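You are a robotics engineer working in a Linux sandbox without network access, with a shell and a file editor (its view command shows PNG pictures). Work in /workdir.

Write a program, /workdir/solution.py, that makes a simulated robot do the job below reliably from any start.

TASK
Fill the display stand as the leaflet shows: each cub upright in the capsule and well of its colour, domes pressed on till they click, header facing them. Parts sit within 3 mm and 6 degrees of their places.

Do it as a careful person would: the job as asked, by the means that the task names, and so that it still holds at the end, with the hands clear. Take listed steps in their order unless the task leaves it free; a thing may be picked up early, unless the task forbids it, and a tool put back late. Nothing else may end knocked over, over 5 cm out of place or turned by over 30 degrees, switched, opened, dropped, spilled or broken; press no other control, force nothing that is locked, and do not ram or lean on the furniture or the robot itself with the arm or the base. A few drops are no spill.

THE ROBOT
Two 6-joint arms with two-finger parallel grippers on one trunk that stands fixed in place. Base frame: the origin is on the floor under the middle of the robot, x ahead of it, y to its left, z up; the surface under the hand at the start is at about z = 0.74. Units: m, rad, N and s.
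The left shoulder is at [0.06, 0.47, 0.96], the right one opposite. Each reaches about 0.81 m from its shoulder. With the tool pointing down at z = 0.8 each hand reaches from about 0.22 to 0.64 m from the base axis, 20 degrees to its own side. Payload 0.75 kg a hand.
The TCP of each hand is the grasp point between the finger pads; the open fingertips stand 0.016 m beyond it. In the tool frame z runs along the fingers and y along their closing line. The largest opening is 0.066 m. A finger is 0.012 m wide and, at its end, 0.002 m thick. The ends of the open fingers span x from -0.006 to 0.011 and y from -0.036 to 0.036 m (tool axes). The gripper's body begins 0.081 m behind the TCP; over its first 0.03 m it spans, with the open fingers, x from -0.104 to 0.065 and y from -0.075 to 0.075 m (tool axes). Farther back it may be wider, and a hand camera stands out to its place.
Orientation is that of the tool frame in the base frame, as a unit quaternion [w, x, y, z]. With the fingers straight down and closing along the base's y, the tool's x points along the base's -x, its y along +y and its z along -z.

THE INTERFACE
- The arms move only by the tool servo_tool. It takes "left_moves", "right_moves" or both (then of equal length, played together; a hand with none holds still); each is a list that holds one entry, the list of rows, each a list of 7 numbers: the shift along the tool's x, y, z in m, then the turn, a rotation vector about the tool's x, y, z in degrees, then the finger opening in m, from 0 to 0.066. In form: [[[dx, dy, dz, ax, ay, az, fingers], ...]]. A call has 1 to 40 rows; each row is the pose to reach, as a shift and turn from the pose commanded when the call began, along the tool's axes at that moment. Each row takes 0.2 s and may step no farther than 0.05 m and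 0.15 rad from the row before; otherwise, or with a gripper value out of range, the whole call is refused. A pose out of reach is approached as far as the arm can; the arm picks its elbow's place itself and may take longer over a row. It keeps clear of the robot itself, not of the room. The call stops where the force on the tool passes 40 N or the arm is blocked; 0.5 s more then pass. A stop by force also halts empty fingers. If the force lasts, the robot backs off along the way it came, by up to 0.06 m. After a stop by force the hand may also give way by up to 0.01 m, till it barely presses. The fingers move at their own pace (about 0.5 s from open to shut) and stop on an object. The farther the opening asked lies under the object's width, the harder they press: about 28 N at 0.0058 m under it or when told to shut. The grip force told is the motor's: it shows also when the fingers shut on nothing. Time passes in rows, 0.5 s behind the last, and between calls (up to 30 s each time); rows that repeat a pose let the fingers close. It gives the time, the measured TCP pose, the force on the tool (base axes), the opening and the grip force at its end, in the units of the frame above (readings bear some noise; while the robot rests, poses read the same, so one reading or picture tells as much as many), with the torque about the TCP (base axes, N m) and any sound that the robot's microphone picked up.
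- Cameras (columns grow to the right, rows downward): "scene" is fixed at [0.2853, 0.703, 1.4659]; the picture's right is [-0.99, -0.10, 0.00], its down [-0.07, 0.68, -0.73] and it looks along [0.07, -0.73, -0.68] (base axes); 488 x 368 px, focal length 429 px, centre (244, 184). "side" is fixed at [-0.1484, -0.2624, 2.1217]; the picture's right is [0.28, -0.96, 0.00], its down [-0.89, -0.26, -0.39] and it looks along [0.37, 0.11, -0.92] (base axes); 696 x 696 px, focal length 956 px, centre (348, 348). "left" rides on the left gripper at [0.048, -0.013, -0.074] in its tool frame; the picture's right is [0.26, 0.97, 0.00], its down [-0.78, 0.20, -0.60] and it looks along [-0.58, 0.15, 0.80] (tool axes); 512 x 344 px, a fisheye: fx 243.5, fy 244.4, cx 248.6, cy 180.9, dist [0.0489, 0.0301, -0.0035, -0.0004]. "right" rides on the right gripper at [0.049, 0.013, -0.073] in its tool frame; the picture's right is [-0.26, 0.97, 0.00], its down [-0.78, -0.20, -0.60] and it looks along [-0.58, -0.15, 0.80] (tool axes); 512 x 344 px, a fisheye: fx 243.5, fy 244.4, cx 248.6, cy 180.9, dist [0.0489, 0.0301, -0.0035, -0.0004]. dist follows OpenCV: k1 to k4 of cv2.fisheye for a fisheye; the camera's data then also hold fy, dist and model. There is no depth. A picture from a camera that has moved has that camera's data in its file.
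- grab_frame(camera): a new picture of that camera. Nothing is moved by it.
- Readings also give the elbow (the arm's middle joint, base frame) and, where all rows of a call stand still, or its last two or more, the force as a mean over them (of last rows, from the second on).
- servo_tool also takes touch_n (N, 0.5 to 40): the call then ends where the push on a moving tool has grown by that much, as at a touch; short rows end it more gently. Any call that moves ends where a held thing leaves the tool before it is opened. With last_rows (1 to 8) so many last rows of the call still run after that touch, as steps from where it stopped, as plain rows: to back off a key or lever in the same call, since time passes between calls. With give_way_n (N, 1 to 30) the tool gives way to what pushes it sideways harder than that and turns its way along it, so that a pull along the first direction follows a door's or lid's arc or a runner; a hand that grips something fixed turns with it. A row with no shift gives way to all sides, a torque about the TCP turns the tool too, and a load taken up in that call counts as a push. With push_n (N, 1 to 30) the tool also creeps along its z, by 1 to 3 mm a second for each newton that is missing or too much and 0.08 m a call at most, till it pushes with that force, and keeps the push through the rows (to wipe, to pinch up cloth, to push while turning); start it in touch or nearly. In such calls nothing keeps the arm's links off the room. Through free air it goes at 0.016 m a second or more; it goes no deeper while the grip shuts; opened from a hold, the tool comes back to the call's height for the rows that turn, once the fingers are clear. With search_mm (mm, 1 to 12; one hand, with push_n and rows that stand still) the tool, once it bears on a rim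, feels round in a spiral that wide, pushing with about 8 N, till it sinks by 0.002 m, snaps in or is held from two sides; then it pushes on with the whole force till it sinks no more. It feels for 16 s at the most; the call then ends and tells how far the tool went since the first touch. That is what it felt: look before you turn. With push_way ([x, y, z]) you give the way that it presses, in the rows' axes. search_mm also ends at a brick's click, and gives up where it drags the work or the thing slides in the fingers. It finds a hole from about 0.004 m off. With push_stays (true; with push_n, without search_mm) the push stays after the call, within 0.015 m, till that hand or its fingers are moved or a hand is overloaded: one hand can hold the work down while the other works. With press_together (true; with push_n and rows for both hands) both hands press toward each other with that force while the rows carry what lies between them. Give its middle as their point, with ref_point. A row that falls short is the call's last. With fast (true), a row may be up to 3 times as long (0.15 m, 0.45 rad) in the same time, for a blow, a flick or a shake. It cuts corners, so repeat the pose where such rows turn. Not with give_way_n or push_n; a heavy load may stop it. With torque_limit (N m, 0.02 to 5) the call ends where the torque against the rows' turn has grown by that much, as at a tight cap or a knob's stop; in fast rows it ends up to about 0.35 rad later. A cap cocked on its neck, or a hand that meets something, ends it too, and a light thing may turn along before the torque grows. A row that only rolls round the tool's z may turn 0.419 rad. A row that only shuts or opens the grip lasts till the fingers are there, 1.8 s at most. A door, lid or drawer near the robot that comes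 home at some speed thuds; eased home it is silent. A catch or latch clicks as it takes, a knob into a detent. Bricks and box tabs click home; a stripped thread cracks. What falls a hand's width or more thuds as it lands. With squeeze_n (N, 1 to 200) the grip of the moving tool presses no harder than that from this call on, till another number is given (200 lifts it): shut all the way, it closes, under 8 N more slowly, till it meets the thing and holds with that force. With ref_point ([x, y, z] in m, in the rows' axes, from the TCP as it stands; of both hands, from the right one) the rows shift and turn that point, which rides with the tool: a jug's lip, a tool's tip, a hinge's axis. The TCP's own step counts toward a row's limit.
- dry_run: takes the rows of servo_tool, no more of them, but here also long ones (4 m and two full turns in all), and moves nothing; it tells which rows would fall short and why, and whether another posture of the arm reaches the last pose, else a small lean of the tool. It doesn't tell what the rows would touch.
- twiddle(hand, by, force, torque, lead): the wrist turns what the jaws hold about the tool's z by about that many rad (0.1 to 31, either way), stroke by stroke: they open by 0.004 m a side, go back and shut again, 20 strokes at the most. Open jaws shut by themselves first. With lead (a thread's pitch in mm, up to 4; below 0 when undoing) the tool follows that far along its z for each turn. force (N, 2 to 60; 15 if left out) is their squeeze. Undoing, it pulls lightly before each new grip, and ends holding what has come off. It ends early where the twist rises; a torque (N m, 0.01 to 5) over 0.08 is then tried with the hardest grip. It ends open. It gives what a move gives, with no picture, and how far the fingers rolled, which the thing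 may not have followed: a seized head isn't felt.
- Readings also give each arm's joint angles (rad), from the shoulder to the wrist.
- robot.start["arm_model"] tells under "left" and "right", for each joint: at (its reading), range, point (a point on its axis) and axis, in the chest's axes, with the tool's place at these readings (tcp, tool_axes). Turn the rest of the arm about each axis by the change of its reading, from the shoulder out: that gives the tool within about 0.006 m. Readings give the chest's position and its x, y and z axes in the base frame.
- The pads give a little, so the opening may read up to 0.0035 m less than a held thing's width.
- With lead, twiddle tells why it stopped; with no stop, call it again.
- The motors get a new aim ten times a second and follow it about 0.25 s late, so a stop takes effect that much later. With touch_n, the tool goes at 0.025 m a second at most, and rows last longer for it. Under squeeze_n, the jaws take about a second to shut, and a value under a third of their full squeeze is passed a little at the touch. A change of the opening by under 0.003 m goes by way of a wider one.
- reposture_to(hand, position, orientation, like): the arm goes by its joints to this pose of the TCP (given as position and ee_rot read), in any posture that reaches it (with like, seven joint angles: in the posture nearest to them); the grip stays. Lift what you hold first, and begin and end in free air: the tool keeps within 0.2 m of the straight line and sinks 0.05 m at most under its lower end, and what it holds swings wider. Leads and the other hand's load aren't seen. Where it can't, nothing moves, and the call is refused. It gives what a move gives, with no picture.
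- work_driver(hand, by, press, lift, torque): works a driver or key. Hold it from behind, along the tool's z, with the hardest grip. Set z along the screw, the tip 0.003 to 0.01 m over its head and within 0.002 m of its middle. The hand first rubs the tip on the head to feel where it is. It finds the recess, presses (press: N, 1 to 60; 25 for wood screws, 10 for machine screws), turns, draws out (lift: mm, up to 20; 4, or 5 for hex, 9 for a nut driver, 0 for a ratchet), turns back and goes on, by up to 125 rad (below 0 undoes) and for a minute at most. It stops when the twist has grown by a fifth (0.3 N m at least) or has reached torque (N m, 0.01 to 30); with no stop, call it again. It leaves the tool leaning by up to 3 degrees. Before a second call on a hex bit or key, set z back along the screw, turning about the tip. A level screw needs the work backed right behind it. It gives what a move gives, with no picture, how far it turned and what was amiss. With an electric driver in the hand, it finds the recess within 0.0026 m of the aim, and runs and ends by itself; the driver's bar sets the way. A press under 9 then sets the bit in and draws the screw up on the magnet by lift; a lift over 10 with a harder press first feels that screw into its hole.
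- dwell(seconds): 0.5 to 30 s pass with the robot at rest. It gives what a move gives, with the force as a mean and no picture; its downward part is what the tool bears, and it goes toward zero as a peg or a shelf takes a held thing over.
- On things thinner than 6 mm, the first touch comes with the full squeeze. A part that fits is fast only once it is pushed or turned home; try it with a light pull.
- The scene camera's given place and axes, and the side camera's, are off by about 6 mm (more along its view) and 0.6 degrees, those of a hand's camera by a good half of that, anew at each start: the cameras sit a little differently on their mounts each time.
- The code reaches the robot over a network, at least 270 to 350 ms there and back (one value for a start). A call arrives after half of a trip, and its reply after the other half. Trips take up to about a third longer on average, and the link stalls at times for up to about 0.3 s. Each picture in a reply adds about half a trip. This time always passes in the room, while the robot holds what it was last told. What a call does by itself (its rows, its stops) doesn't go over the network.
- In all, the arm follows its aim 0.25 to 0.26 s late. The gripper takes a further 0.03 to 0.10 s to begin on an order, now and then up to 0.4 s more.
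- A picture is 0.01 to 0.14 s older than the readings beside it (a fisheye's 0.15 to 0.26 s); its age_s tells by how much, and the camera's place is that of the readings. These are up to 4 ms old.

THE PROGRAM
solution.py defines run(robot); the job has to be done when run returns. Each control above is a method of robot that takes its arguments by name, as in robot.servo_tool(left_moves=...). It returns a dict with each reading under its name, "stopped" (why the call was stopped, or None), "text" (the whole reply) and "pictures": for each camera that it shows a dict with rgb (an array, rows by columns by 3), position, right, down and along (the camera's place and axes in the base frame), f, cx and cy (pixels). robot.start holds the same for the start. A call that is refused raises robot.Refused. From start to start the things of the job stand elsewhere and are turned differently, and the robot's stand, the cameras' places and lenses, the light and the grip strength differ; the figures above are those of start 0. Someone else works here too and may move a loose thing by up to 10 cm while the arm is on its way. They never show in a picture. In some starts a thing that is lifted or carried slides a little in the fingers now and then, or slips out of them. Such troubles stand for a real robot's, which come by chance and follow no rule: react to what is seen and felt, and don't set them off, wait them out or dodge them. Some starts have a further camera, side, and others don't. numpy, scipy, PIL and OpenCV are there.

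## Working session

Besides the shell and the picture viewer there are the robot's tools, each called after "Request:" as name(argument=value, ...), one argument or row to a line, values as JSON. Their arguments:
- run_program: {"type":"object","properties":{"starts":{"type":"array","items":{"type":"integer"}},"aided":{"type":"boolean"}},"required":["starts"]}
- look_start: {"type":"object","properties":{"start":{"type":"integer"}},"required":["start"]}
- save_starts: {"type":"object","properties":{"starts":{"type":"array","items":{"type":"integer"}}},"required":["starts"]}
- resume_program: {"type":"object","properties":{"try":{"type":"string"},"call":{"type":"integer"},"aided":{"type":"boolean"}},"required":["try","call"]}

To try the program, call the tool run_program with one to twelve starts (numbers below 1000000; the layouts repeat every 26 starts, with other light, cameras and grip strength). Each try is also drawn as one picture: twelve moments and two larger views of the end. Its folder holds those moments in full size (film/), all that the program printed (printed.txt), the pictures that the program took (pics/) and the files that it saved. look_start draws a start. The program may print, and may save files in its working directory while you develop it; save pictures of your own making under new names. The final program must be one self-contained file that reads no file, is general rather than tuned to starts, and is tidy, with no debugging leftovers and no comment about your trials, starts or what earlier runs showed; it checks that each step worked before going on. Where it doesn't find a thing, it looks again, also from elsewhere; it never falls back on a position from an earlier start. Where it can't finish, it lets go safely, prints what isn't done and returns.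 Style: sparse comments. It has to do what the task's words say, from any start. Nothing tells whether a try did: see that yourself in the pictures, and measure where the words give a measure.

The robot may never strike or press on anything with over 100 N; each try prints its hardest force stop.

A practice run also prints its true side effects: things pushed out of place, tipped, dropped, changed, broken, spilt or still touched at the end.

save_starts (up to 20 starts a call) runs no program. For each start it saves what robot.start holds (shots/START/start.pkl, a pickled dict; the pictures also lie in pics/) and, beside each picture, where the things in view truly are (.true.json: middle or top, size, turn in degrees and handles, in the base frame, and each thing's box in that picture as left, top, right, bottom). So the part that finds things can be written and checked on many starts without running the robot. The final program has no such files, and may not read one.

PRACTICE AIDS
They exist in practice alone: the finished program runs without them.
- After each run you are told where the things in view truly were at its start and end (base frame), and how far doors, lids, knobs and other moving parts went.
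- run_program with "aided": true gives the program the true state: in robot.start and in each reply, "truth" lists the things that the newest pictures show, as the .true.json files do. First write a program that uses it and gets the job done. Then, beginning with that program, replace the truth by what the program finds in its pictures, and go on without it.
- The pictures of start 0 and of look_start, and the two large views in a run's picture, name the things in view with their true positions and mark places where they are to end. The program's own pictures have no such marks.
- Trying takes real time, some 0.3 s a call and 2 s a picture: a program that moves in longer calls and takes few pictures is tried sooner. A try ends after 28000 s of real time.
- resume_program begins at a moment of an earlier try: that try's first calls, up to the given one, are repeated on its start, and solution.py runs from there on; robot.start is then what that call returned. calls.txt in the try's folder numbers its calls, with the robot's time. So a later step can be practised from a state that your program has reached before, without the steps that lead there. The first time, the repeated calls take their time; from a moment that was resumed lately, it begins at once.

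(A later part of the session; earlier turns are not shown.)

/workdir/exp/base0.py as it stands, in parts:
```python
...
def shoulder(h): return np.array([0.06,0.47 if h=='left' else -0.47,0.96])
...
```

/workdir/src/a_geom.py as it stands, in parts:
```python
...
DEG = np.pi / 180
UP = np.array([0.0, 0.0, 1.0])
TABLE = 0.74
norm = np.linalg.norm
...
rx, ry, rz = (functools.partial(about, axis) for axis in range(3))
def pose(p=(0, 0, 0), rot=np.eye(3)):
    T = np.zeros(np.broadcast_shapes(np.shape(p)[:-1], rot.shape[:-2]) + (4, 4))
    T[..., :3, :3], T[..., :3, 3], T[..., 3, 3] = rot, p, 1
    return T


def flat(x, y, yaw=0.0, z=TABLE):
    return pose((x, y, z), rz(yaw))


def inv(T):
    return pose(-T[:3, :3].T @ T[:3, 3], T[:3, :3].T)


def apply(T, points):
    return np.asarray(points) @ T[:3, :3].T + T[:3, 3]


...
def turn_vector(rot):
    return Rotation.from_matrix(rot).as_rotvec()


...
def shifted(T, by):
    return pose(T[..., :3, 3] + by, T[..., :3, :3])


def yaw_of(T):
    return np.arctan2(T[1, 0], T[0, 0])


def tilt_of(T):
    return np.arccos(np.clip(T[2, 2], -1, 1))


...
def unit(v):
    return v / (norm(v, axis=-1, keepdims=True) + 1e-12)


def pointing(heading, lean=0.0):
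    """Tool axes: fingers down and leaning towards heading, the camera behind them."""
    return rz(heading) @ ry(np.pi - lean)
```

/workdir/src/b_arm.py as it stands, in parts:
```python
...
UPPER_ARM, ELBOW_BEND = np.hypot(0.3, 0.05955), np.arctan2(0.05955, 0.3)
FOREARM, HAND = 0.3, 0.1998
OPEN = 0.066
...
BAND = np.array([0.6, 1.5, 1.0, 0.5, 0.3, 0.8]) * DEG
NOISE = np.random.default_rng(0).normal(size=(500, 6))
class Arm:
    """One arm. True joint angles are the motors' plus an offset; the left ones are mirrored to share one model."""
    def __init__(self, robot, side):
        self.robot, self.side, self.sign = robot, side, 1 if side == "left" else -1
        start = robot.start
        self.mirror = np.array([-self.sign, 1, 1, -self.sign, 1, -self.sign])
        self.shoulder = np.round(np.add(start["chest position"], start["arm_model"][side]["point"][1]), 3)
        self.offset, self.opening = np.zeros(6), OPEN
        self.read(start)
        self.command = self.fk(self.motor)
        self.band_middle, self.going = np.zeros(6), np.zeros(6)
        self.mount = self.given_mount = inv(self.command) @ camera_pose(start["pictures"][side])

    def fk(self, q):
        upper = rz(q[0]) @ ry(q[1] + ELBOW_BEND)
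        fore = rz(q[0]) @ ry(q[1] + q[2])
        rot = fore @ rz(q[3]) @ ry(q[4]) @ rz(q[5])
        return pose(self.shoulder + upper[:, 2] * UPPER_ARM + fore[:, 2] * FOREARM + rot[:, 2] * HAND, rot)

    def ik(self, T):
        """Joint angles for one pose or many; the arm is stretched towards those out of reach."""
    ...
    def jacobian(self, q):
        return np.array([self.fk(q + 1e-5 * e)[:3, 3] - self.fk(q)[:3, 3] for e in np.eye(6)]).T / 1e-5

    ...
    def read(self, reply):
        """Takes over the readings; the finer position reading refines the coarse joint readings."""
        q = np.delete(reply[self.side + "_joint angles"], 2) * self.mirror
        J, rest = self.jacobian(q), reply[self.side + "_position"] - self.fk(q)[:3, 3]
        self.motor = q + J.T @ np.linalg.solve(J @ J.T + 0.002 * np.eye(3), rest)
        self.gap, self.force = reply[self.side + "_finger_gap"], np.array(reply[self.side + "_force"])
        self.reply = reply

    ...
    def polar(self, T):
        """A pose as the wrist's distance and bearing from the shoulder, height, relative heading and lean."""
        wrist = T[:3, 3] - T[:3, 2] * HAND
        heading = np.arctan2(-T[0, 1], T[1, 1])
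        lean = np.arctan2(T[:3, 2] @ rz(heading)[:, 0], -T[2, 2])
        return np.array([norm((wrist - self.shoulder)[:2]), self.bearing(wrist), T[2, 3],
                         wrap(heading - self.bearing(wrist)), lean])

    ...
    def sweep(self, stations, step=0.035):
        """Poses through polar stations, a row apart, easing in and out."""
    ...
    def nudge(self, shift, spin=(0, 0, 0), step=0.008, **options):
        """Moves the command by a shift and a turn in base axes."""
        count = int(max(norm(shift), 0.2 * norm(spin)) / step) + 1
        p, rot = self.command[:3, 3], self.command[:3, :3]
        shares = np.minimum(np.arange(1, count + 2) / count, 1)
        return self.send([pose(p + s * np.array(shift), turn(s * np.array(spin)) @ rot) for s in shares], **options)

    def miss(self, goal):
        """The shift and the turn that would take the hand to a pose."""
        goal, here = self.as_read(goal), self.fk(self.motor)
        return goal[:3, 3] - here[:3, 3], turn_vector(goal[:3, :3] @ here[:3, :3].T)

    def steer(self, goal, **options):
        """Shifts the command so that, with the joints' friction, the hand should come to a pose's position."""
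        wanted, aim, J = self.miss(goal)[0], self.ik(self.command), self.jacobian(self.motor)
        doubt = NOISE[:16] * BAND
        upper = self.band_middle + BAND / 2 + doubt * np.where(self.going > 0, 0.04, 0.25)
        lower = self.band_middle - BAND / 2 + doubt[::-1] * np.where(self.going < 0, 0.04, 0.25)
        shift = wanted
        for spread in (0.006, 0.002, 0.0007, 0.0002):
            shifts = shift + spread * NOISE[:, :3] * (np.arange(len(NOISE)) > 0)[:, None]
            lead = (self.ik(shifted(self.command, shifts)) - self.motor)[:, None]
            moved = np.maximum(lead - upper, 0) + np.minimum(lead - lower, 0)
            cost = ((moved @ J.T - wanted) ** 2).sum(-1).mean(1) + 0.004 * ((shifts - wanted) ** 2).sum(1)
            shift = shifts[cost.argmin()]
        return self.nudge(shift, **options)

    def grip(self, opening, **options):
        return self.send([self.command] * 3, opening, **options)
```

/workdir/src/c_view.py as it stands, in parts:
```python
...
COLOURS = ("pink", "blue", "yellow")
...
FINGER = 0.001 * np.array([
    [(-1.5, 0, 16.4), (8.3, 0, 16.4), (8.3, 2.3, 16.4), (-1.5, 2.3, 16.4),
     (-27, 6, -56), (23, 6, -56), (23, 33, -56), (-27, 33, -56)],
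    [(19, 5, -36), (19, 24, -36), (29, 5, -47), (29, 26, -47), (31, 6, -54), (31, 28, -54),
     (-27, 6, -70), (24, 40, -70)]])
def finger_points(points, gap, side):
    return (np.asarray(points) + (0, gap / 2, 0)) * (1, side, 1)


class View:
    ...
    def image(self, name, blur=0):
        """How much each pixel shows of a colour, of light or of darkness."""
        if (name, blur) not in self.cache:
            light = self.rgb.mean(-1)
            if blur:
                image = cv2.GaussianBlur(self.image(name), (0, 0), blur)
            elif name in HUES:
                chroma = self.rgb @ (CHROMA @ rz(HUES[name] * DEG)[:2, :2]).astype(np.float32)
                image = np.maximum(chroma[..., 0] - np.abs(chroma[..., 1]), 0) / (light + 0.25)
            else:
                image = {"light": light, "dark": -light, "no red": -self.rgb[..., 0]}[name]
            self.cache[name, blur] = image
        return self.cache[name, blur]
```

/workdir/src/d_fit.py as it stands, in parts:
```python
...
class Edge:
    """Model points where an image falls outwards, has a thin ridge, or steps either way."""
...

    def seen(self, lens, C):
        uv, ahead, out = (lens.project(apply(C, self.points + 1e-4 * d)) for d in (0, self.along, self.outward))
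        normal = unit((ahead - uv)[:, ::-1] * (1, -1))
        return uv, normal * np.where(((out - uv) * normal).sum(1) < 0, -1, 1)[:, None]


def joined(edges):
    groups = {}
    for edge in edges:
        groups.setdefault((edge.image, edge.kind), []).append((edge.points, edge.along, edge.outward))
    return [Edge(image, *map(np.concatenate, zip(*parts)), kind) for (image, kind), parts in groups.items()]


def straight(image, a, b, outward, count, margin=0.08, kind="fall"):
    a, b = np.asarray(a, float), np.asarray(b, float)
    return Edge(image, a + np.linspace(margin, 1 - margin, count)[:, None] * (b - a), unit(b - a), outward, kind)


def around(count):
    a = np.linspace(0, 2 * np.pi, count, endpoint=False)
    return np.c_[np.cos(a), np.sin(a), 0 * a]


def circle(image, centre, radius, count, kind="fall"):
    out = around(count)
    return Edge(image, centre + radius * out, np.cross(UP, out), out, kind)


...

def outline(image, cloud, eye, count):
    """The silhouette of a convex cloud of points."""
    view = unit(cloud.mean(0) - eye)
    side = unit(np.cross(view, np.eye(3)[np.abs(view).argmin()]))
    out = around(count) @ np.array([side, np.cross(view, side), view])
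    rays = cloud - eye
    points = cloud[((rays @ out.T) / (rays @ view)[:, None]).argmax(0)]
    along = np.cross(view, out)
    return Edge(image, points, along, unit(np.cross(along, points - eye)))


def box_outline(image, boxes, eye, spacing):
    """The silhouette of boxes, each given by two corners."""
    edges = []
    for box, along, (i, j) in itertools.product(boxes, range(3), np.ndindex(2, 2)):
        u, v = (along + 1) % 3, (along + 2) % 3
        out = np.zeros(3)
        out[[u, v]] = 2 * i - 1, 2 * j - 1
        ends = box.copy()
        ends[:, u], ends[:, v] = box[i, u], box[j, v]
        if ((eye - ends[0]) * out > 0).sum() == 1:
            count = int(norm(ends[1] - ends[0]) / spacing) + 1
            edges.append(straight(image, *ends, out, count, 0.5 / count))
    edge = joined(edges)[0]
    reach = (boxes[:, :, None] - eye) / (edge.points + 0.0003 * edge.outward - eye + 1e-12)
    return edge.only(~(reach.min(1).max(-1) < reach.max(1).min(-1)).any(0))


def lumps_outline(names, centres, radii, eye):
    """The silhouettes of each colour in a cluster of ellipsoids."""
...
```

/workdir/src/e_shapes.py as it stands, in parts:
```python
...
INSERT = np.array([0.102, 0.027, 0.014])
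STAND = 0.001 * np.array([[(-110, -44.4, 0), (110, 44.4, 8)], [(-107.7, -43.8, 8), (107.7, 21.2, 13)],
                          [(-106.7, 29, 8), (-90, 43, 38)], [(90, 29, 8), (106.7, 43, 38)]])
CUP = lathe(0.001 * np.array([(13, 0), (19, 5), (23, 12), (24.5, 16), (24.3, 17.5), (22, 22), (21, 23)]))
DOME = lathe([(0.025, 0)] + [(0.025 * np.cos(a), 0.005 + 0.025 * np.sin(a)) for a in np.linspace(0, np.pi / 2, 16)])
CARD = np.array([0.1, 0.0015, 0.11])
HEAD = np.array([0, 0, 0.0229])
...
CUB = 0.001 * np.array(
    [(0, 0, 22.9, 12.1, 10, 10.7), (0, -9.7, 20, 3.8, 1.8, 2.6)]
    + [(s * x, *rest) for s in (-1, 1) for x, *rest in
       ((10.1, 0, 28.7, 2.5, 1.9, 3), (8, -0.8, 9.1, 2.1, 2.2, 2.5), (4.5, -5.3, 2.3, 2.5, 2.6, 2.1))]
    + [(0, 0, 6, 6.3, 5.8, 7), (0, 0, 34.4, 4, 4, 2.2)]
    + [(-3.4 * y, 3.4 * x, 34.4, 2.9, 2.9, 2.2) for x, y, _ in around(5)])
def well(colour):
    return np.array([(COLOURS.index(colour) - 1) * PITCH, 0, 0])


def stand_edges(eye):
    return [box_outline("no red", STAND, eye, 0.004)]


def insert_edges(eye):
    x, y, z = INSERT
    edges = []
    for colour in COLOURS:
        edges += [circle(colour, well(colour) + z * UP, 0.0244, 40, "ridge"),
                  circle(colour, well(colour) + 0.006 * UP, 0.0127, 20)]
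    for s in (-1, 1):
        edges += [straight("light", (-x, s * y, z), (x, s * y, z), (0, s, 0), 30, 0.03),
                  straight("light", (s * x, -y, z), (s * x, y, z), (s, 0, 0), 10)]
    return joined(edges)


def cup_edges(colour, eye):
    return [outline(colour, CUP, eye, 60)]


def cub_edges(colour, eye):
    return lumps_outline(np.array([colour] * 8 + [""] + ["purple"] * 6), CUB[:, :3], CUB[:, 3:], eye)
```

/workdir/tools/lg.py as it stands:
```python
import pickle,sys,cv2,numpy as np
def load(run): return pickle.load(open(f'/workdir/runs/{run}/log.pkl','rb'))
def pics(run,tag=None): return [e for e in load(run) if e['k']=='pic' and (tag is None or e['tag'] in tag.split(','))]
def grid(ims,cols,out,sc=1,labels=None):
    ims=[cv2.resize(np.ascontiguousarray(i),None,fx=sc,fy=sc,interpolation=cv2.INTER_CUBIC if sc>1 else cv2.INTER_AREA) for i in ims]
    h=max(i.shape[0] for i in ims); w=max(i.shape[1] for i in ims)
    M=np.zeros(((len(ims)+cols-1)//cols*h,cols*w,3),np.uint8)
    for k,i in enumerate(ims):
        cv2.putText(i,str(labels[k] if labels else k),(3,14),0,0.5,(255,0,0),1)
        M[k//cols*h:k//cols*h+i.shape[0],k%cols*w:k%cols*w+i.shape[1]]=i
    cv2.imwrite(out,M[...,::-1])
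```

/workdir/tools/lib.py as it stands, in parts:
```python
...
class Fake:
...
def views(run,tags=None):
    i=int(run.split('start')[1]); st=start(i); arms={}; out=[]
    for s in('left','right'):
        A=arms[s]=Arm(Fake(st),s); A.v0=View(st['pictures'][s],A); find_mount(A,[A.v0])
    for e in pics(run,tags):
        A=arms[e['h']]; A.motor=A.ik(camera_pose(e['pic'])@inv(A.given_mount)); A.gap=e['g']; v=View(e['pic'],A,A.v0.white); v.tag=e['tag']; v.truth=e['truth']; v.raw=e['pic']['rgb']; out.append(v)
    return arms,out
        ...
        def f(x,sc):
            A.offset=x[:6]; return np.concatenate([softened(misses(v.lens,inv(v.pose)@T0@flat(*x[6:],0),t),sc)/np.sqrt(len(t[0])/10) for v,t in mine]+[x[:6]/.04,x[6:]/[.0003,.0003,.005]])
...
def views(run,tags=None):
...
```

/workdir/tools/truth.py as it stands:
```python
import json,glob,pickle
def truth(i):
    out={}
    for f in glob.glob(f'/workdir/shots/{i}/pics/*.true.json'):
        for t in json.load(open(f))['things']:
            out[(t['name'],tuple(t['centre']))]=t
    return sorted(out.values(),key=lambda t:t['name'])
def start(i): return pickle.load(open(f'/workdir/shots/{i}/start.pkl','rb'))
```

```bash
cd /workdir; export OMP_NUM_THREADS=1; python - <<'EOF'
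s=open('src/b_arm.py').read()
a=s.index('    def steer(self'); b=s.index('    def grip(self')
s=s[:a]+'''    def steer(self, goal, turning=False, **options):
        """Moves the command so that, with the joints' friction, the hand should come to a pose or its position."""
        wanted, J, command = self.miss(goal)[0], self.jacobian(self.motor), self.command
        if turning:
            motor = self.ik(goal) - self.offset
            lead = self.band_middle + np.clip((motor - self.motor) / (0.2 * DEG), -1, 1) * BAND / 2
            command = pose(command[:3, 3], self.fk(motor + lead)[:3, :3])
        doubt = NOISE[:16] * BAND
        upper = self.band_middle + BAND / 2 + doubt * np.where(self.going > 0, 0.04, 0.25)
        lower = self.band_middle - BAND / 2 + doubt[::-1] * np.where(self.going < 0, 0.04, 0.25)
        shift = wanted
        for spread in (0.006, 0.002, 0.0007, 0.0002):
            shifts = shift + spread * NOISE[:, :3] * (np.arange(len(NOISE)) > 0)[:, None]
            lead = (self.ik(shifted(command, shifts)) - self.motor)[:, None]
            moved = (np.maximum(lead - upper, 0) + np.minimum(lead - lower, 0)).reshape(-1, 6)
            reached = self.tip(self.motor + moved).reshape(len(shifts), -1, 3) - self.tip(self.motor)
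            cost = ((reached - wanted) ** 2).sum(-1).mean(1) + 0.004 * ((shifts - wanted) ** 2).sum(1)
            shift = shifts[cost.argmin()]
        return self.nudge(shift, turn_vector(command[:3, :3] @ self.command[:3, :3].T), **options)

'''.replace('wanted, J, command = self.miss(goal)[0], self.jacobian(self.motor), self.command','wanted, command = self.miss(goal)[0], self.command')+s[b:]
s=s.replace('''        upper = rz(q[0]) @ ry(q[1] + ELBOW_BEND)
        fore = rz(q[0]) @ ry(q[1] + q[2])
        rot = fore @ rz(q[3]) @ ry(q[4]) @ rz(q[5])
        return pose(self.shoulder + upper[:, 2] * UPPER_ARM + fore[:, 2] * FOREARM + rot[:, 2] * HAND, rot)
''','''        swing, lift, bend, roll, pitch, spin = np.moveaxis(q, -1, 0)
        upper, fore = rz(swing) @ ry(lift + ELBOW_BEND), rz(swing) @ ry(lift + bend)
        rot = fore @ rz(roll) @ ry(pitch) @ rz(spin)
        return pose(self.shoulder + upper[..., 2] * UPPER_ARM + fore[..., 2] * FOREARM + rot[..., 2] * HAND, rot)
''')
s=s.replace('''            moved = (np.maximum(lead - upper, 0) + np.minimum(lead - lower, 0)).reshape(-1, 6)
            reached = self.tip(self.motor + moved).reshape(len(shifts), -1, 3) - self.tip(self.motor)
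''','''            moved = np.maximum(lead - upper, 0) + np.minimum(lead - lower, 0)
            reached = self.fk(self.motor + moved)[..., :3, 3] - self.fk(self.motor)[:3, 3]
''')
s=s.replace('''        self.offset, self.opening = np.zeros(6), OPEN
''','''        self.offset, self.opening, self.held = np.zeros(6), OPEN, None
''')
open('src/b_arm.py','w').write(s)
s=open('src/d_fit.py').read()
s=s.replace('''    def seen(self, lens, C):''','''    def moved(self, T):
        return Edge(self.image, apply(T, self.points), self.along @ T[:3, :3].T, self.outward @ T[:3, :3].T, self.kind)

    def seen(self, lens, C):''')
open('src/d_fit.py','w').write(s)
s=open('src/a_geom.py').read()
s=s.replace('''    return np.asarray(points) @ T[:3, :3].T + T[:3, 3]
''','''    """Points under one pose, or under each of many."""
    return np.asarray(points) @ np.swapaxes(T[..., :3, :3], -1, -2) + (T[:3, 3] if T.ndim == 2 else T[..., None, :3, 3])
''')
open('src/a_geom.py','w').write(s)
EOF
cat > v/t5.py <<'EOF'
exec(open('/workdir/tools/lib.py').read())
arms,V=views('006_start18')
ims=[]
for k in (25,27,28,30,32,35,31,34):
    v=V[k]; c={25:(235,105),27:(258,118),28:(233,103),30:(232,90),32:(235,78),35:(218,55),31:(228,193),34:(232,80)}[k]
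    im=np.clip(v.rgb*190,0,255).astype(np.uint8); y=max(c[1]-64,0); ims.append(im[y:y+128,c[0]-64:c[0]+64])
grid(ims,4,'v/a.png',3.5)
EOF
python v/t5.py
```

```text
(no output)
```

View /workdir/v/a.png

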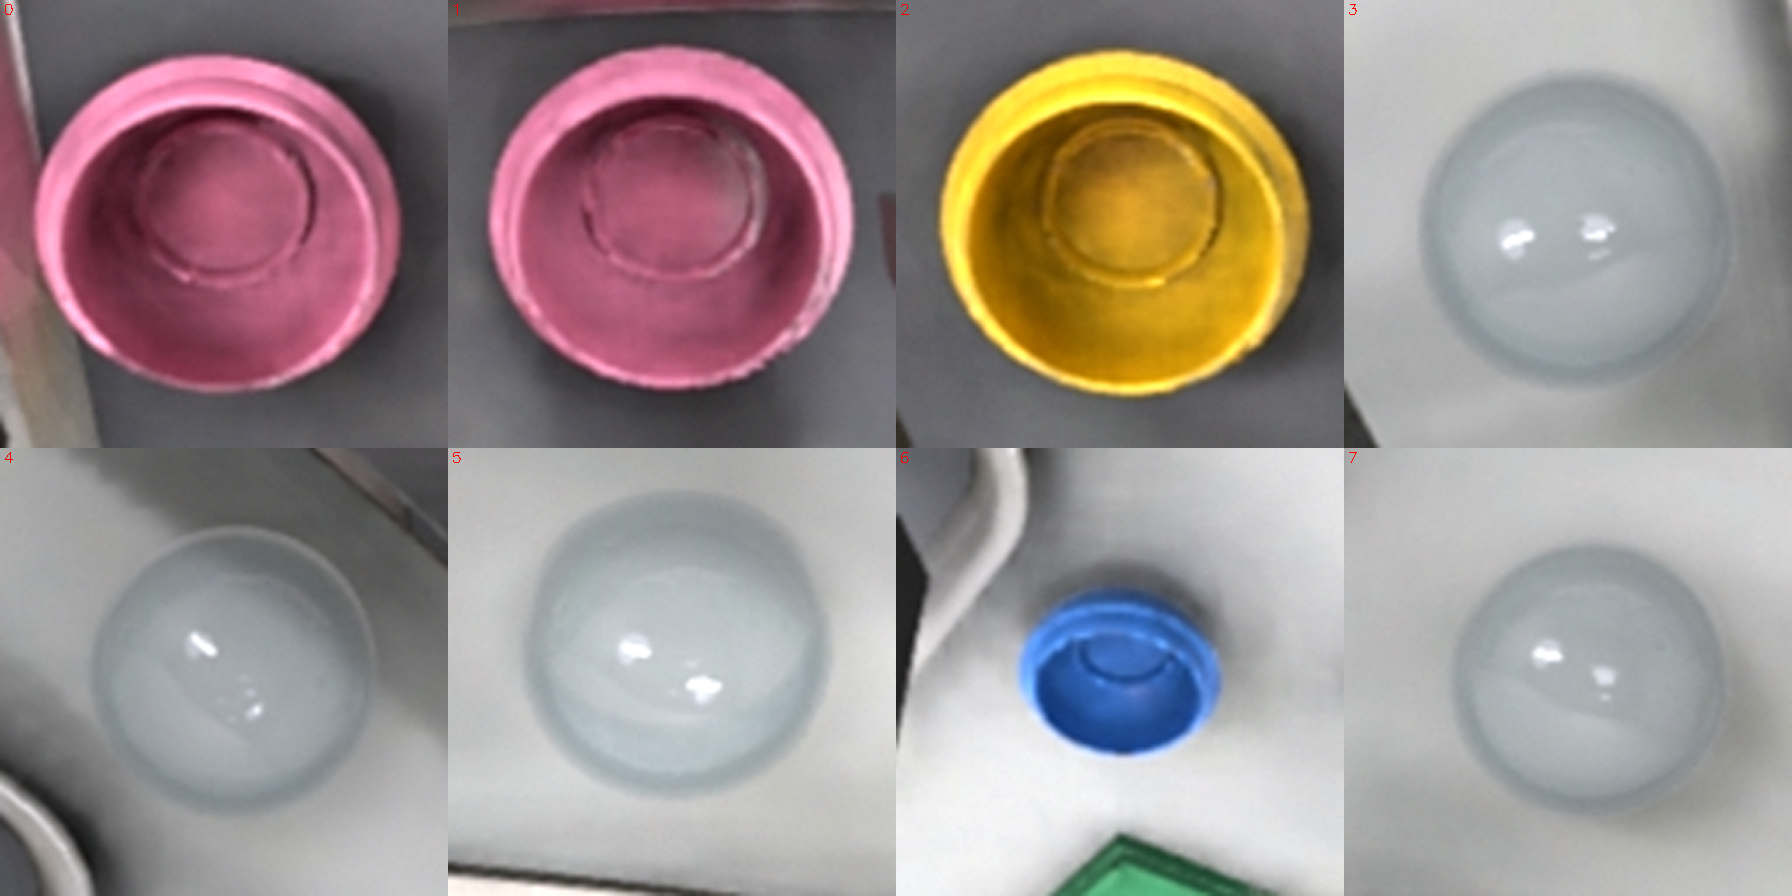

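```bash
cd /workdir; export OMP_NUM_THREADS=1; python - <<'EOF'
s=open('src/e_shapes.py').read()
s=s[:s.index('def stand_edges')]
s+='''def stand_edges(eye):
    return [box_outline("no red", STAND, eye, 0.004)]


def insert_edges(eye):
    x, y, z = INSERT
    edges = []
    for colour in COLOURS:
        edges += [circle(colour, well(colour) + z * UP, 0.0244, 40, "ridge"),
                  circle(colour, well(colour) + 0.006 * UP, 0.0127, 20)]
    for s in (-1, 1):
        edges += [straight("light", (-x, s * y, z), (x, s * y, z), (0, s, 0), 30, 0.03),
                  straight("light", (s * x, -y, z), (s * x, y, z), (s, 0, 0), 10)]
    return joined(edges)


def cup_edges(colour, eye):
    return [outline(colour, CUP, eye, 60)]


def cub_edges(colour, eye):
    return lumps_outline(np.array([colour] * 8 + [""] + ["purple"] * 6), CUB[:, :3], CUB[:, 3:], eye)


def dome_edges(eye):
    return [outline("no red", DOME, eye, 60, "step")]


def card_edges(eye):
    x, y, z = CARD
    return [box_outline("no blue", np.array([[(-x, -y, 0), (x, y, z)]]), eye, 0.004, "step")]


def rim(x, y):
    return [(s * (x - 6), 0, 6, y, 0, 16) for s in (-1, 1)] + [(0, s * (y - 6), x, 6, 0, 16) for s in (-1, 1)]


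# Upright blocks that enclose each kind of thing: x, y, half length, half width, rounding and top, in mm.
BLOCKS = {
    "stand": [(0, 0, 110, 44.4, 0, 8), (0, -11.3, 107.7, 32.5, 0, 13), (-98.4, 36, 8.4, 7, 0, 38),
              (98.4, 36, 8.4, 7, 0, 38)],
    "insert": [(0, 0, 102, 27, 0, 14)],
    "cup": [(0, 0, 0, 0, 24.5, 23)],
    "cub": [(0, 0, 0, 0, 12.5, 37)],
    "dome": [(0, 0, 0, 0, 25, 15), (0, 0, 0, 0, 22, 23), (0, 0, 0, 0, 16, 30)],
    "card": [(0, 0, 100, 2, 0, 110)],
    "holder": [(0, 0, 60, 26, 0, 24)],
    "leaflet": [(0, 0, 215, 100 - 16 * k, 0, 45 * (k + 1)) for k in range(6)],
    "cup tray": rim(100, 135),
    "cub tray": rim(95, 55),
}
ROUND = ("cup", "dome")


class Thing:
    def __init__(self, kind, colour="", T=None):
        self.kind, self.colour, self.T = kind, colour, T
        self.sizes = 0.001 * np.array(BLOCKS[kind])
        self.in_hand = self.mounted = None

    def __str__(self):
        return f"{self.colour} {self.kind}".strip()

    def edges(self, eye):
        if self.kind in ("cup", "cub"):
            return (cup_edges if self.kind == "cup" else cub_edges)(self.colour, eye)
        return {"stand": stand_edges, "insert": insert_edges, "dome": dome_edges, "card": card_edges}[self.kind](eye)

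    @property
    def height(self):
        return self.sizes[:, 5].max()

    @property
    def reach(self):
        """How far the thing extends from its upright axis."""
        return (norm(np.abs(self.sizes[:, :2]) + self.sizes[:, 2:4], axis=1) + self.sizes[:, 4]).max()

    def middle(self, T=None):
        return apply(self.T if T is None else T, self.height / 2 * UP)

    def blocks(self, T=None):
        """Rows of x, y, yaw, half length, half width, rounding, bottom and top."""
        T = self.T if T is None else T
        if tilt_of(T) > 25 * DEG and self.reach < 0.03:
            x, y, z = self.middle(T)
            return np.array([(x, y, 0, 0, 0, max(self.reach, self.height / 2), z - self.reach, z + self.reach)])
        rows = []
        for x, y, length, width, rounding, top in self.sizes:
            x, y, z = apply(T, (x, y, top / 2))
            rows.append((x, y, yaw_of(T), length, width, rounding, z - top / 2, z + top / 2))
        return np.array(rows)

    def underside(self):
        if self.reach < 0.03:
            return np.r_[self.reach * around(12), self.reach * around(12) + self.height * UP]
        length, width = self.sizes[0, 2:4]
        return np.array(list(itertools.product(np.linspace(-length, length, 15), (-width, 0, width), [0])))
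'''
open('src/e_shapes.py','w').write(s)
s=open('src/d_fit.py').read()
s=s.replace('def outline(image, cloud, eye, count):','def outline(image, cloud, eye, count, kind="fall"):').replace('unit(np.cross(along, points - eye)))','unit(np.cross(along, points - eye)), kind)')
s=s.replace('def box_outline(image, boxes, eye, spacing):','def box_outline(image, boxes, eye, spacing, kind="fall"):').replace('count, 0.5 / count))','count, 0.5 / count, kind))')
open('src/d_fit.py','w').write(s)
s=open('src/c_view.py').read()
s=s.replace('''{"light": light, "dark": -light, "no red": -self.rgb[..., 0]}[name]''','''{"light": light, "dark": -light, "no red": -self.rgb[..., 0], "no blue": -self.rgb[..., 2]}[name]''')
open('src/c_view.py','w').write(s)
EOF
cat > src/g_plan.py <<'EOF'


# ---------------------------------------------------------------- planning

TRUNK = np.array([(0, 0, 0, 0.16, 0.25, 0, 0, 0.93)])
HOVER = 0.045
RELAY_COST, HOPELESS = 3.0, 30.0
BODY = 0.001 * np.array(
    [(x, y, -81) for x in (-28, 0, 28) for y in range(-75, 76, 25)]
    + [(x, y, -78) for x in (47, 65) for y in (-33, -11, 11, 33)]
    + [(x, y, z) for x, z in ((-55, -90), (-80, -87), (-104, -90), (-104, -130)) for y in (-36, -12, 12, 36)]
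    + [(45 * x, 45 * y, z) for x, y, _ in around(8) for z in (-140, -200, -240)])
# Where a part is pinched: height, how far the fingertips reach below that, its width, and the opening for it.
PINCH = {"insert": (0.0105, 0.003, 0.054, OPEN), "cup": (0.0165, 0.0045, 0.049, 0.064),
         "cub": (HEAD[2], 0.0035, 0.022, 0.042), "dome": (0.0035, 0.0025, 0.05, 0.064),
         "card": (0.101, 0.006, 0.003, 0.03)}


def fingers(opening):
    s = np.array([0, 0.06, 0.14, 0.25, 0.4, 0.6, 0.8, 1])[:, None, None]
    points = np.r_[((1 - s) * FINGER[0, :4] + s * FINGER[0, 4:]).reshape(-1, 3), FINGER[1, :6]]
    return np.r_[finger_points(points, opening, -1), finger_points(points, opening, 1)]


def in_blocks(points, blocks):
    """Each point in the frame of each block: along, across and height."""
    dx, dy = points[..., 0, None] - blocks[:, 0], points[..., 1, None] - blocks[:, 1]
    cos, sin = np.cos(blocks[:, 2]), np.sin(blocks[:, 2])
    return cos * dx + sin * dy, cos * dy - sin * dx, points[..., 2, None]


def crowding(hands, points, blocks, scale=0.003):
    """Grows as points of the hand come near blocks or the table. Points far from the fingertips need more room."""
    margin = 0.08 * np.maximum(FINGER[0, 0, 2] - points[:, 2], 0)[:, None]
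    points = apply(hands, points)
    near = norm(blocks[:, :2] - hands[..., :2, 3].reshape(-1, 1, 2), axis=-1).min(0)
    blocks = blocks[near < 0.24 + norm(blocks[:, 3:6], axis=1)]
    x, y, z = in_blocks(points, blocks)
    x, y = np.abs(x) - blocks[:, 3], np.abs(y) - blocks[:, 4]
    beside = np.hypot(np.maximum(x, 0), np.maximum(y, 0)) + np.minimum(np.maximum(x, y), 0) - blocks[:, 5]
    room = np.concatenate([np.maximum(beside - margin, 3 * (z - margin - blocks[:, 7])),
                           3 * (z - margin - TABLE) + 0.004], -1).min(-2)
    return 5 * (np.exp(-np.maximum(room, -0.03) / scale) + 20 * np.maximum(-room, 0) / scale).sum(-1)


def straining(arm, hands):
    slack = arm.slack(hands)
    return np.where(slack < -0.03, HOPELESS * (1 - slack), 2 * np.exp(-slack / 0.08))


def hidden(points, eye, blocks):
    """Which points lie behind or inside blocks."""
    facing = np.arctan2(eye[1] - blocks[:, 1], eye[0] - blocks[:, 0])
    blocks = np.c_[blocks[:, :2], np.where(blocks[:, 5] > 0, facing, blocks[:, 2]), blocks[:, 3:]]
    half = blocks[:, 3:5] + blocks[:, 5:6] * (0.8, 1)
    low, high = np.c_[-half, blocks[:, 6]], np.c_[half, blocks[:, 7]]
    start, end = (np.stack(np.broadcast_arrays(*in_blocks(p, blocks)), -1) for p in (points, eye[None]))
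    a, b = (low - start) / (end - start + 1e-12), (high - start) / (end - start + 1e-12)
    enter, leave = np.minimum(a, b).max(-1), np.maximum(a, b).min(-1)
    return ((enter < leave) & (leave > 0.01) & (enter < 1)).any(-1)


@functools.lru_cache(None)
def holds(kind):
    """Hand poses in a part's frame, by way of holding and heading, and how awkward each is."""
    height, depth = PINCH[kind][:2]
    long = kind in ("insert", "card")
    headings = np.arange(0, 360, 180 if long else 10) * DEG
    leans = np.arange(-45, 76 if kind == "card" else 46, 5 if long else 7.5) * DEG
    places = {"insert": (0, -0.015, 0.015), "card": np.arange(-0.09, 0.091, 0.015)}.get(kind, (0,))
    hands, awkward = [], []
    for lean, x in itertools.product(leans, places):
        side = np.sin(lean)
        pad = np.array([0.0034 + 0.003 * side, 0, 0.0164 - (depth - 0.0049 * abs(side) + 0.003 * side ** 2) / np.cos(lean)])
        pad[2] = max(pad[2], 0.006)
        rot = pointing(headings, lean)
        hands.append(pose((x, 0, height) - rot @ pad, rot))
        awkward.append(np.full(len(headings), (lean / (45 * DEG)) ** 2 + (x / (0.07 if kind == "card" else 0.015)) ** 2))
    awkward = np.array(awkward) + (0.3 * np.sin(2 * headings) ** 2 if kind == "cub" else 0)
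    return np.array(hands), awkward


class Leg:
    """One pick and place by one arm."""

    def __init__(self, cost, arm, hold, goal):
        self.cost, self.arm, self.hold, self.goal = cost, arm, hold, goal


class Planner:
    def __init__(self, arms, things):
        self.arms, self.things = arms, things

    def blocks(self, *without):
        return np.concatenate([TRUNK] + [thing.blocks() for thing in self.things
                                         if thing.T is not None and thing not in without])

    def efforts(self, thing, T, hands, blocks=None):
        """For each arm, the cost of standing and hovering at hand poses with a thing at T."""
        costs = np.array([np.maximum(straining(arm, hands), straining(arm, shifted(hands, 1.2 * HOVER * UP)))
                          for arm in self.arms])
        costs += (hands[..., 2, 1] / 0.15) ** 2 + 30 * np.maximum(hands[..., 2, 2] + 0.25, 0)
        worth = costs.min(0) < HOPELESS
        if blocks is not None and worth.any():
            costs[:, worth] += (crowding(hands[worth], fingers(PINCH[thing.kind][3]), blocks)
                                + crowding(hands[worth], BODY, np.r_[blocks, thing.blocks(T)]))
        return costs

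    def ends(self, thing, T, blocks=None):
        return self.efforts(thing, T, T @ holds(thing.kind)[0], blocks)

    def best_leg(self, thing, pick, place, goal):
        hands, awkward = holds(thing.kind)
        free = thing.kind in ROUND
        total = pick + awkward + (place.min(-1, keepdims=True) if free else place)
        arm, way, heading = np.unravel_index(total.argmin(), total.shape)
        if free:
            goal = goal @ hands[way, place[arm, way].argmin()] @ inv(hands[way, heading])
        return Leg(total.min(), self.arms[arm], hands[way, heading], goal)

    def free_spots(self, thing):
        """Bare places on the table, with what each costs."""
        spots = flat(0, 0)[None].repeat(27 * 61, 0)
        spots[:, :2, 3] = np.mgrid[0.25:0.515:0.01, -0.3:0.305:0.01].reshape(2, -1).T
        blocks = np.concatenate([self.blocks(thing)] + [other.footprint() for other in self.things
                                                        if other.kind.endswith("tray") and other.T is not None])
        x, y, _ = in_blocks(spots[:, :3, 3], blocks)
        room = np.hypot(np.maximum(np.abs(x) - blocks[:, 3], 0), np.maximum(np.abs(y) - blocks[:, 4], 0))
        room = (room - blocks[:, 5]).min(1)
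        chosen = []
        for k in np.argsort(-room):
            if room[k] > min(thing.reach, 0.027) + 0.02 and all(norm(spots[k] - spots[j]) > 0.035 for j in chosen):
                chosen.append(k)
        return spots[chosen], blocks

    def next_leg(self, thing, goal, base):
        """The move that takes a thing to its goal or, where that is easier, to a spot from which it can get there."""
        blocks = self.blocks(thing)
        pick, place = self.ends(thing, thing.T, blocks), self.ends(thing, goal, self.blocks(thing, *base))
        best = self.best_leg(thing, pick, place, goal)
        if best.cost < RELAY_COST + pick.min() + place.min() or thing.kind == "card":
            return best
        spots, taken = self.free_spots(thing)

        def by_way_of(spot, blocks=None):
            there = self.ends(thing, spot, blocks)
            leg = self.best_leg(thing, pick, there, spot)
            leg.cost += RELAY_COST + self.best_leg(thing, there, place, goal).cost
            leg.cost += norm(spot[:3, 3] - thing.T[:3, 3]) + crowding(spot, thing.underside() + 0.004 * UP, taken, 0.004)
            return leg

        yaws = [0] if thing.kind in ROUND else np.arange(0, 360, 20) * DEG
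        rough = sorted((by_way_of(spot @ flat(0, 0, yaw, 0)) for spot in spots for yaw in yaws), key=lambda leg: leg.cost)
        return min([best] + [by_way_of(leg.goal, blocks) for leg in rough[:12] + rough[12:120:9]], key=lambda leg: leg.cost)

    def route(self, arm, goal, opening):
        """Poses that lead to a goal by the lowest path that keeps well clear of everything."""
        points, blocks = np.r_[fingers(max(opening, arm.gap)), BODY], self.blocks(arm.held)
        if arm.held:
            points = np.r_[points, apply(arm.held.in_hand, arm.held.underside())]
        ends, paths = np.array([arm.polar(arm.tcp), arm.polar(goal)]), []
        for rise, back in itertools.product((0, 0.02, 0.04, 0.07, 0.1, 0.14, 0.19), (0, 0.05, 0.12)):
            over = ends.copy()
            over[:, 2] = np.maximum(ends[:, 2], ends[:, 2].min() + rise)
            over[:, 0] = np.minimum(over[:, 0], np.sqrt(0.575 ** 2 - (over[:, 2] + HAND * np.cos(over[:, 4])
                                                                      - arm.shoulder[2]) ** 2))
            over[:, 0] = np.where(over[:, 2] > ends[:, 2], over[:, 0], ends[:, 0])
            inner = np.c_[np.minimum(over[:, 0], over[:, 0].max() - back), over[:, 1:]]
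            stations = [ends[0], over[0], inner[0], inner[1], over[1], ends[1]]
            poses = arm.sweep(stations, 0.02)
            cost = crowding(poses, points, blocks, 0.012).mean() + 0.3 * straining(arm, poses).mean()
            paths.append((cost + 4 * rise + 3 * back, stations))
        return arm.sweep(min(paths, key=lambda path: path[0])[1])
EOF
python - <<'EOF'
s=open('/workdir/src/e_shapes.py').read()
s=s.replace('''    def underside(self):''','''    def footprint(self):
        half = (np.abs(self.sizes[:, :2]) + self.sizes[:, 2:4]).max(0)
        return np.array([(*self.T[:2, 3], yaw_of(self.T), *half, 0, TABLE, TABLE + self.height)])

    def underside(self):''')
open('/workdir/src/e_shapes.py','w').write(s)
EOF
cat > exp/truth_things.py <<'EOF'


def truth_pose(t):
    T=flat(t['centre'][0],t['centre'][1],np.radians(t['yaw']),t['foot_top_z'][0])
    return T
def things_from(truth):
    out=[]; names={'display stand':'stand','well insert':'insert','header card':'card','card holder':'holder','leaflet':'leaflet','capsule tray':'cup tray','cub tray':'cub tray','capsule dome':'dome'}
    for t in truth:
        w=t['name'].split()
        if t['name'] in names: out.append(Thing(names[t['name']],'',truth_pose(t)))
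        elif w[0] in COLOURS: out.append(Thing(w[-1],w[0],truth_pose(t)))
    if not any(t.kind=='holder' for t in out):
        c=[t for t in out if t.kind=='card']
        if c: out.append(Thing('holder','',shifted(c[0].T,-0.006*UP)))
    return out
EOF
cat > v/plan1.py <<'EOF'
exec(open('/workdir/tools/lib.py').read()); exec(open('/workdir/exp/truth_things.py').read())
import time
for i in map(int,sys.argv[1:] or range(26)):
    st=start(i); arms=[Arm(Fake(st),s) for s in('left','right')]; things=things_from(truth(i)); P=Planner(arms,things)
    get=lambda k,c='':[t for t in things if t.kind==k and t.colour==c]
    S=get('stand')[0].T; I=S@flat(0,-0.0112,0,0.008); out=[]; t0=time.time()
    jobs=[(get('insert')[0],I,[])]+[(t,I@pose(well(c)+0.006*UP),[]) for c in COLOURS for t in get('cup',c)]+[(t,I@pose(well(c)+0.009*UP),get('cup',c)) for c in COLOURS for t in get('cub',c)]+[(t,I@pose(well(c)+0.023*UP),get('cup',c)+get('cub',c)) for c,t in zip(COLOURS,get('dome'))]+[(get('card')[0],S@flat(0,0.036,0,0.008),[])]
    for t,G,base in jobs:
        s=t.kind[:3]+':'
        for n in range(3):
            leg=P.next_leg(t,G,base); lean=np.degrees(leg.arm.polar(t.T@leg.hold)[4])
            s+='%s%.0f(%d)'%(leg.arm.side[0].upper(),leg.cost,round(lean)); t.T=leg.goal
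            if norm(leg.goal[:3,3]-G[:3,3])<1e-4: break
        t.T=G; out.append(s)
    print(i,'%.0fs'%(time.time()-t0),' '.join(out))
EOF
python v/plan1.py
```

```text
0 8s ins:R1(-10) cup:R0(-7) cup:R0(-15) cup:R0(-22) cub:L1(-30) cub:L4(-15)R0(-15) cub:L4(0)R0(-22) dom:R1(-7) dom:R0(15) dom:R1(23) car:L1(-35)
1 2s ins:L1(0) cup:R2(45) cup:R1(30) cup:R0(-15) cub:L0(-15) cub:L0(-15) cub:L0(15) dom:R2(45) dom:R1(-30) dom:R0(-15) car:L0(-15)
2 5s ins:R2(20) cup:R1(30) cup:R0(-15) cup:R0(-15) cub:L0(-15) cub:L1(-38) cub:L4(0)R0(-7) dom:R1(30) dom:R0(-15) dom:R0(-15) car:L1(-45)
3 5s ins:L5(0)L1(-30) cup:R1(38) cup:R2(38) cup:R1(23) cub:R4(0)L0(-15) cub:L1(-30) cub:R1(-30) dom:R3(38) dom:R1(30) dom:R0(23) car:L2(-45)
4 4s ins:L1(-5) cup:R4(0)L0(15) cup:L0(-15) cup:L1(30) cub:L6(15) cub:L0(7) cub:L0(7) dom:L1(-7) dom:R6(30)L1(-7) dom:R5(0)L1(7) car:L46(0)
5 2s ins:L5(-10)R1(25) cup:R0(-7) cup:R1(-22) cup:R2(45) cub:R0(7) cub:L1(-22) cub:L1(-22) dom:R1(-7) dom:R1(23) dom:R2(38) car:L41(45)
6 2s ins:L1(-5) cup:R4(-30)L0(0) cup:R1(38) cup:R1(-22) cub:L1(-22) cub:L0(-7) cub:L0(-22) dom:L3(30) dom:R2(-38) dom:R2(30) car:L0(-20)
7 5s ins:R0(0) cup:R0(0) cup:R0(0) cup:R0(-7) cub:R0(-22) cub:R3(45) cub:R1(30) dom:R1(-7) dom:R0(0) dom:R0(-7) car:R46(0)
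8 5s ins:L0(-5) cup:L0(23) cup:L2(38) cup:L1(30) cub:L0(-7) cub:L19(-22)L0(7) cub:L0(-7) dom:R5(-7)L1(-7) dom:R2(45) dom:R1(30) car:L0(-10)
9 8s ins:R1(-25) cup:R1(-38) cup:R0(-22) cup:R0(15) cub:L35(-45) cub:L1(30) cub:L3(45) dom:R1(-30) dom:R1(-22) dom:R1(30) car:R43(75)
10 3s ins:L0(0) cup:R4(7)L0(0) cup:R2(-45) cup:R1(-30) cub:L0(7) cub:L1(38) cub:L1(-30) dom:L1(15) dom:R2(45) dom:R2(30) car:L0(-10)
11 1s ins:R1(15) cup:R0(-7) cup:R0(-15) cup:R2(38) cub:L0(-22) cub:L1(-22) cub:L0(23) dom:R1(-7) dom:R1(-15) dom:R2(38) car:L2(-25)
12 5s ins:R0(5) cup:R0(15) cup:R0(-7) cup:R0(0) cub:L0(-15) cub:L1(-22) cub:L35(30)R0(0) dom:R1(23) dom:R1(30) dom:R1(23) car:L3(55)
13 3s ins:L1(-30) cup:R1(38) cup:R1(-22) cup:R0(-15) cub:L5(-7)L1(-38) cub:L1(-22) cub:L0(-15) dom:R2(-30) dom:R1(-22) dom:R0(-15) car:L46(-15)
14 6s ins:L8(0)R5(20) cup:R0(-7) cup:R1(-22) cup:R1(38) cub:R1(-22) cub:L5(30)R0(-22) cub:L1(-22) dom:R1(15) dom:R1(-22) dom:L1(30) car:L1(-30)
15 2s ins:L0(-5) cup:R1(30) cup:R0(-15) cup:R0(-22) cub:L0(0) cub:L1(-30) cub:L0(-15) dom:R1(30) dom:R0(-15) dom:R1(7) car:L0(-15)
16 2s ins:R12(40)L3(10) cup:R1(-30) cup:R0(-15) cup:R0(-7) cub:L1(-22) cub:L2(-30) cub:L0(-7) dom:R1(-22) dom:R1(-22) dom:R1(-7) car:L45(45)
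17 9s ins:R1(-20) cup:R0(-7) cup:R0(-15) cup:R1(23) cub:L36(-45)R0(7) cub:L2(45) cub:L5(-30)L1(-30) dom:R1(-15) dom:R1(15) dom:R1(23) car:R46(-10)
18 2s ins:R2(0) cup:R0(15) cup:R0(-7) cup:R0(0) cub:L0(7) cub:R1(-30) cub:L1(-30) dom:R1(15) dom:R1(-15) dom:R1(-7) car:L1(-30)
19 1s ins:L1(-10) cup:R1(-38) cup:L0(-15) cup:R0(-7) cub:L3(38) cub:L2(15) cub:L0(23) dom:R2(38) dom:R1(23) dom:R1(-7) car:L0(-25)
20 8s ins:L2(-20) cup:R1(30) cup:R0(-15) cup:R0(-7) cub:L5(38)L0(-7) cub:L0(-22) cub:L4(-7)R0(-7) dom:R1(-30) dom:R1(-15) dom:R0(-7) car:L47(-35)
21 5s ins:R0(0) cup:R0(-7) cup:R0(7) cup:R0(0) cub:L0(-22) cub:R0(15) cub:L4(8)R0(-7) dom:R1(-15) dom:R0(0) dom:R25(45) car:L2(-45)
22 8s ins:R5(-5)R2(35) cup:R0(-15) cup:R1(38) cup:R6(0)L2(45) cub:L1(38) cub:L1(-37) cub:L37(45)L2(-45) dom:R1(23) dom:R1(38) dom:R8(7)L4(45) car:R46(35)
23 3s ins:L0(0) cup:R3(45) cup:R4(15)L0(-7) cup:L1(30) cub:L0(-15) cub:L0(-22) cub:L0(0) dom:L1(-15) dom:L1(30) dom:L31(-22) car:L0(0)
24 7s ins:R1(-15) cup:R1(-22) cup:R0(15) cup:R0(7) cub:R4(-30)L0(7) cub:L1(-22) cub:L4(15)R0(0) dom:R1(-22) dom:R1(23) dom:R0(0) car:L1(-35)
25 2s ins:R32(30) cup:R1(-22) cup:R1(-22) cup:R0(-7) cub:L0(-22) cub:L0(7) cub:L1(23) dom:R1(23) dom:R0(-15) dom:R1(-15) car:L0(-5)
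```

```bash
cd /workdir; export OMP_NUM_THREADS=1; cat > v/plan2.py <<'EOF'
exec(open('/workdir/tools/lib.py').read()); exec(open('/workdir/exp/truth_things.py').read())
for i in range(26):
    st=start(i); arms=[Arm(Fake(st),s) for s in('left','right')]; things=things_from(truth(i)); P=Planner(arms,things)
    get=lambda k,c='':[t for t in things if t.kind==k and t.colour==c]
    S=get('stand')[0].T; I=S@flat(0,-0.0112,0,0.008)
    def far(A,H): return norm(H[...,:3,3]-H[...,:3,2]*HAND-A.shoulder,axis=-1)
    out=[]
    for t,G in ((get('insert')[0],I),(get('card')[0],S@flat(0,0.036,0,0.008))):
        H=holds(t.kind)[0]; s=t.kind
        for A in arms:
            a,b=far(A,t.T@H),far(A,G@H); k=np.unravel_index(np.maximum(a,b).argmin(),a.shape)
            s+=' %s(%d,%d|%d,%d)'%(A.side[0],a.min()*1000,b.min()*1000,a[k]*1000,b[k]*1000)
        out.append(s)
    fc=[min(far(A,t.T@holds(t.kind)[0]).min() for A in arms) for t in things if t.kind in('cub','cup','dome')]
    print(i,'stand',S[:2,3],round(yaw_of(S)/DEG),'card',get('card')[0].T[:2,3],round(yaw_of(get('card')[0].T)/DEG),*out,'small %d'%(max(fc)*1000))
for q in(0.72,0.6,0.5,0.4): print(q,np.sqrt(UPPER_ARM**2+FOREARM**2+2*UPPER_ARM*FOREARM*np.cos(q-ELBOW_BEND)))
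EOF
python v/plan2.py
```

```text
0 stand [ 0.499 -0.067] -19 card [0.597 0.255] -64 insert l(428,567|428,567) r(383,528|552,552) card l(416,449|416,449) r(812,560|812,801) small 455
1 stand [0.427 0.07 ] -102 card [0.487 0.373] -86 insert l(326,458|326,458) r(412,498|412,498) card l(419,480|445,480) r(715,428|715,428) small 383
2 stand [ 0.506 -0.041] -80 card [0.57  0.261] -79 insert l(530,536|530,536) r(341,535|341,535) card l(462,488|464,488) r(723,554|723,555) small 334
3 stand [0.523 0.003] -81 card [0.589 0.323] -106 insert l(378,525|588,584) r(459,569|625,625) card l(552,489|569,570) r(687,579|687,579) small 542
4 stand [0.555 0.171] -123 card [0.586 0.47 ] -102 insert l(295,566|304,566) r(740,643|740,643) card l(514,616|518,616) r(809,532|809,532) small 488
5 stand [0.489 0.004] 50 card [0.561 0.296] -61 insert l(417,639|612,639) r(406,475|589,591) card l(373,592|590,592) r(823,355|841,838) small 415
6 stand [0.472 0.09 ] -90 card [0.602 0.325] -86 insert l(482,456|482,475) r(416,563|416,563) card l(530,460|530,491) r(759,527|759,527) small 520
7 stand [ 0.43  -0.146] 89 card [0.566 0.074] -95 insert l(454,592|669,669) r(372,412|489,490) card l(544,474|668,666) r(548,333|609,609) small 464
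8 stand [0.465 0.119] -90 card [0.554 0.349] -112 insert l(413,437|413,437) r(428,578|428,578) card l(503,447|524,524) r(676,536|676,536) small 547
9 stand [ 0.515 -0.025] -88 card [0.643 0.186] -120 insert l(416,549|416,549) r(438,530|438,530) card l(647,526|656,654) r(601,528|601,528) small 587
10 stand [0.457 0.126] -86 card [0.536 0.387] -91 insert l(429,417|489,489) r(434,586|661,657) card l(477,419|479,477) r(741,552|741,552) small 507
11 stand [0.45  0.009] 46 card [0.522 0.243] -90 insert l(377,611|580,611) r(359,452|555,556) card l(462,565|553,565) r(630,343|748,745) small 389
12 stand [ 0.424 -0.063] -107 card [0.561 0.215] -102 insert l(448,548|622,625) r(332,396|490,488) card l(543,554|556,556) r(600,341|600,341) small 525
13 stand [ 0.487 -0.016] 176 card [0.588 0.235] -77 insert l(433,533|433,533) r(359,545|585,583) card l(467,523|626,625) r(731,462|731,462) small 419
14 stand [ 0.498 -0.037] 92 card [0.533 0.302] -91 insert l(359,560|591,590) r(380,529|588,588) card l(475,453|553,553) r(676,439|741,743) small 508
15 stand [0.406 0.041] -89 card [0.575 0.321] -103 insert l(291,425|504,504) r(478,484|589,586) card l(537,405|537,525) r(683,450|683,450) small 521
16 stand [ 0.415 -0.003] -170 card [0.504 0.206] -74 insert l(371,528|371,528) r(344,489|544,544) card l(368,563|589,589) r(660,393|660,393) small 462
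17 stand [ 0.499 -0.078] 102 card [0.663 0.146] -92 insert l(493,566|493,566) r(403,539|403,539) card l(614,443|689,690) r(680,475|708,708) small 580
18 stand [ 0.403 -0.051] -86 card [0.532 0.204] -79 insert l(407,480|407,480) r(314,428|314,428) card l(420,430|420,430) r(658,424|658,424) small 393
19 stand [0.445 0.037] -94 card [0.541 0.305] -105 insert l(332,470|535,534) r(461,499|604,602) card l(509,468|519,518) r(644,459|644,459) small 551
20 stand [ 0.47  -0.019] -85 card [0.646 0.246] -112 insert l(361,504|570,570) r(435,503|584,586) card l(629,468|631,629) r(658,502|658,502) small 528
21 stand [ 0.451 -0.099] -87 card [0.578 0.077] -87 insert l(495,549|495,549) r(345,441|345,441) card l(516,500|516,500) r(595,452|595,453) small 394
22 stand [ 0.558 -0.004] 45 card [0.615 0.273] -100 insert l(453,698|560,698) r(420,517|612,611) card l(580,653|583,653) r(685,398|813,813) small 582
23 stand [0.491 0.167] 92 card [0.56  0.485] -102 insert l(355,459|355,459) r(554,651|554,651) card l(485,386|485,433) r(806,536|903,906) small 520
24 stand [ 0.438 -0.004] -88 card [0.638 0.28 ] -81 insert l(357,476|357,476) r(430,479|430,479) card l(541,447|541,453) r(780,463|780,463) small 510
25 stand [0.366 0.039] -84 card [0.482 0.307] -88 insert l(350,387|350,387) r(355,465|355,465) card l(416,346|416,409) r(655,438|655,438) small 435
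0.72 0.5851760829655479
0.6 0.5935328876803262
0.5 0.5988663775289068
0.4 0.6027031597654083
```

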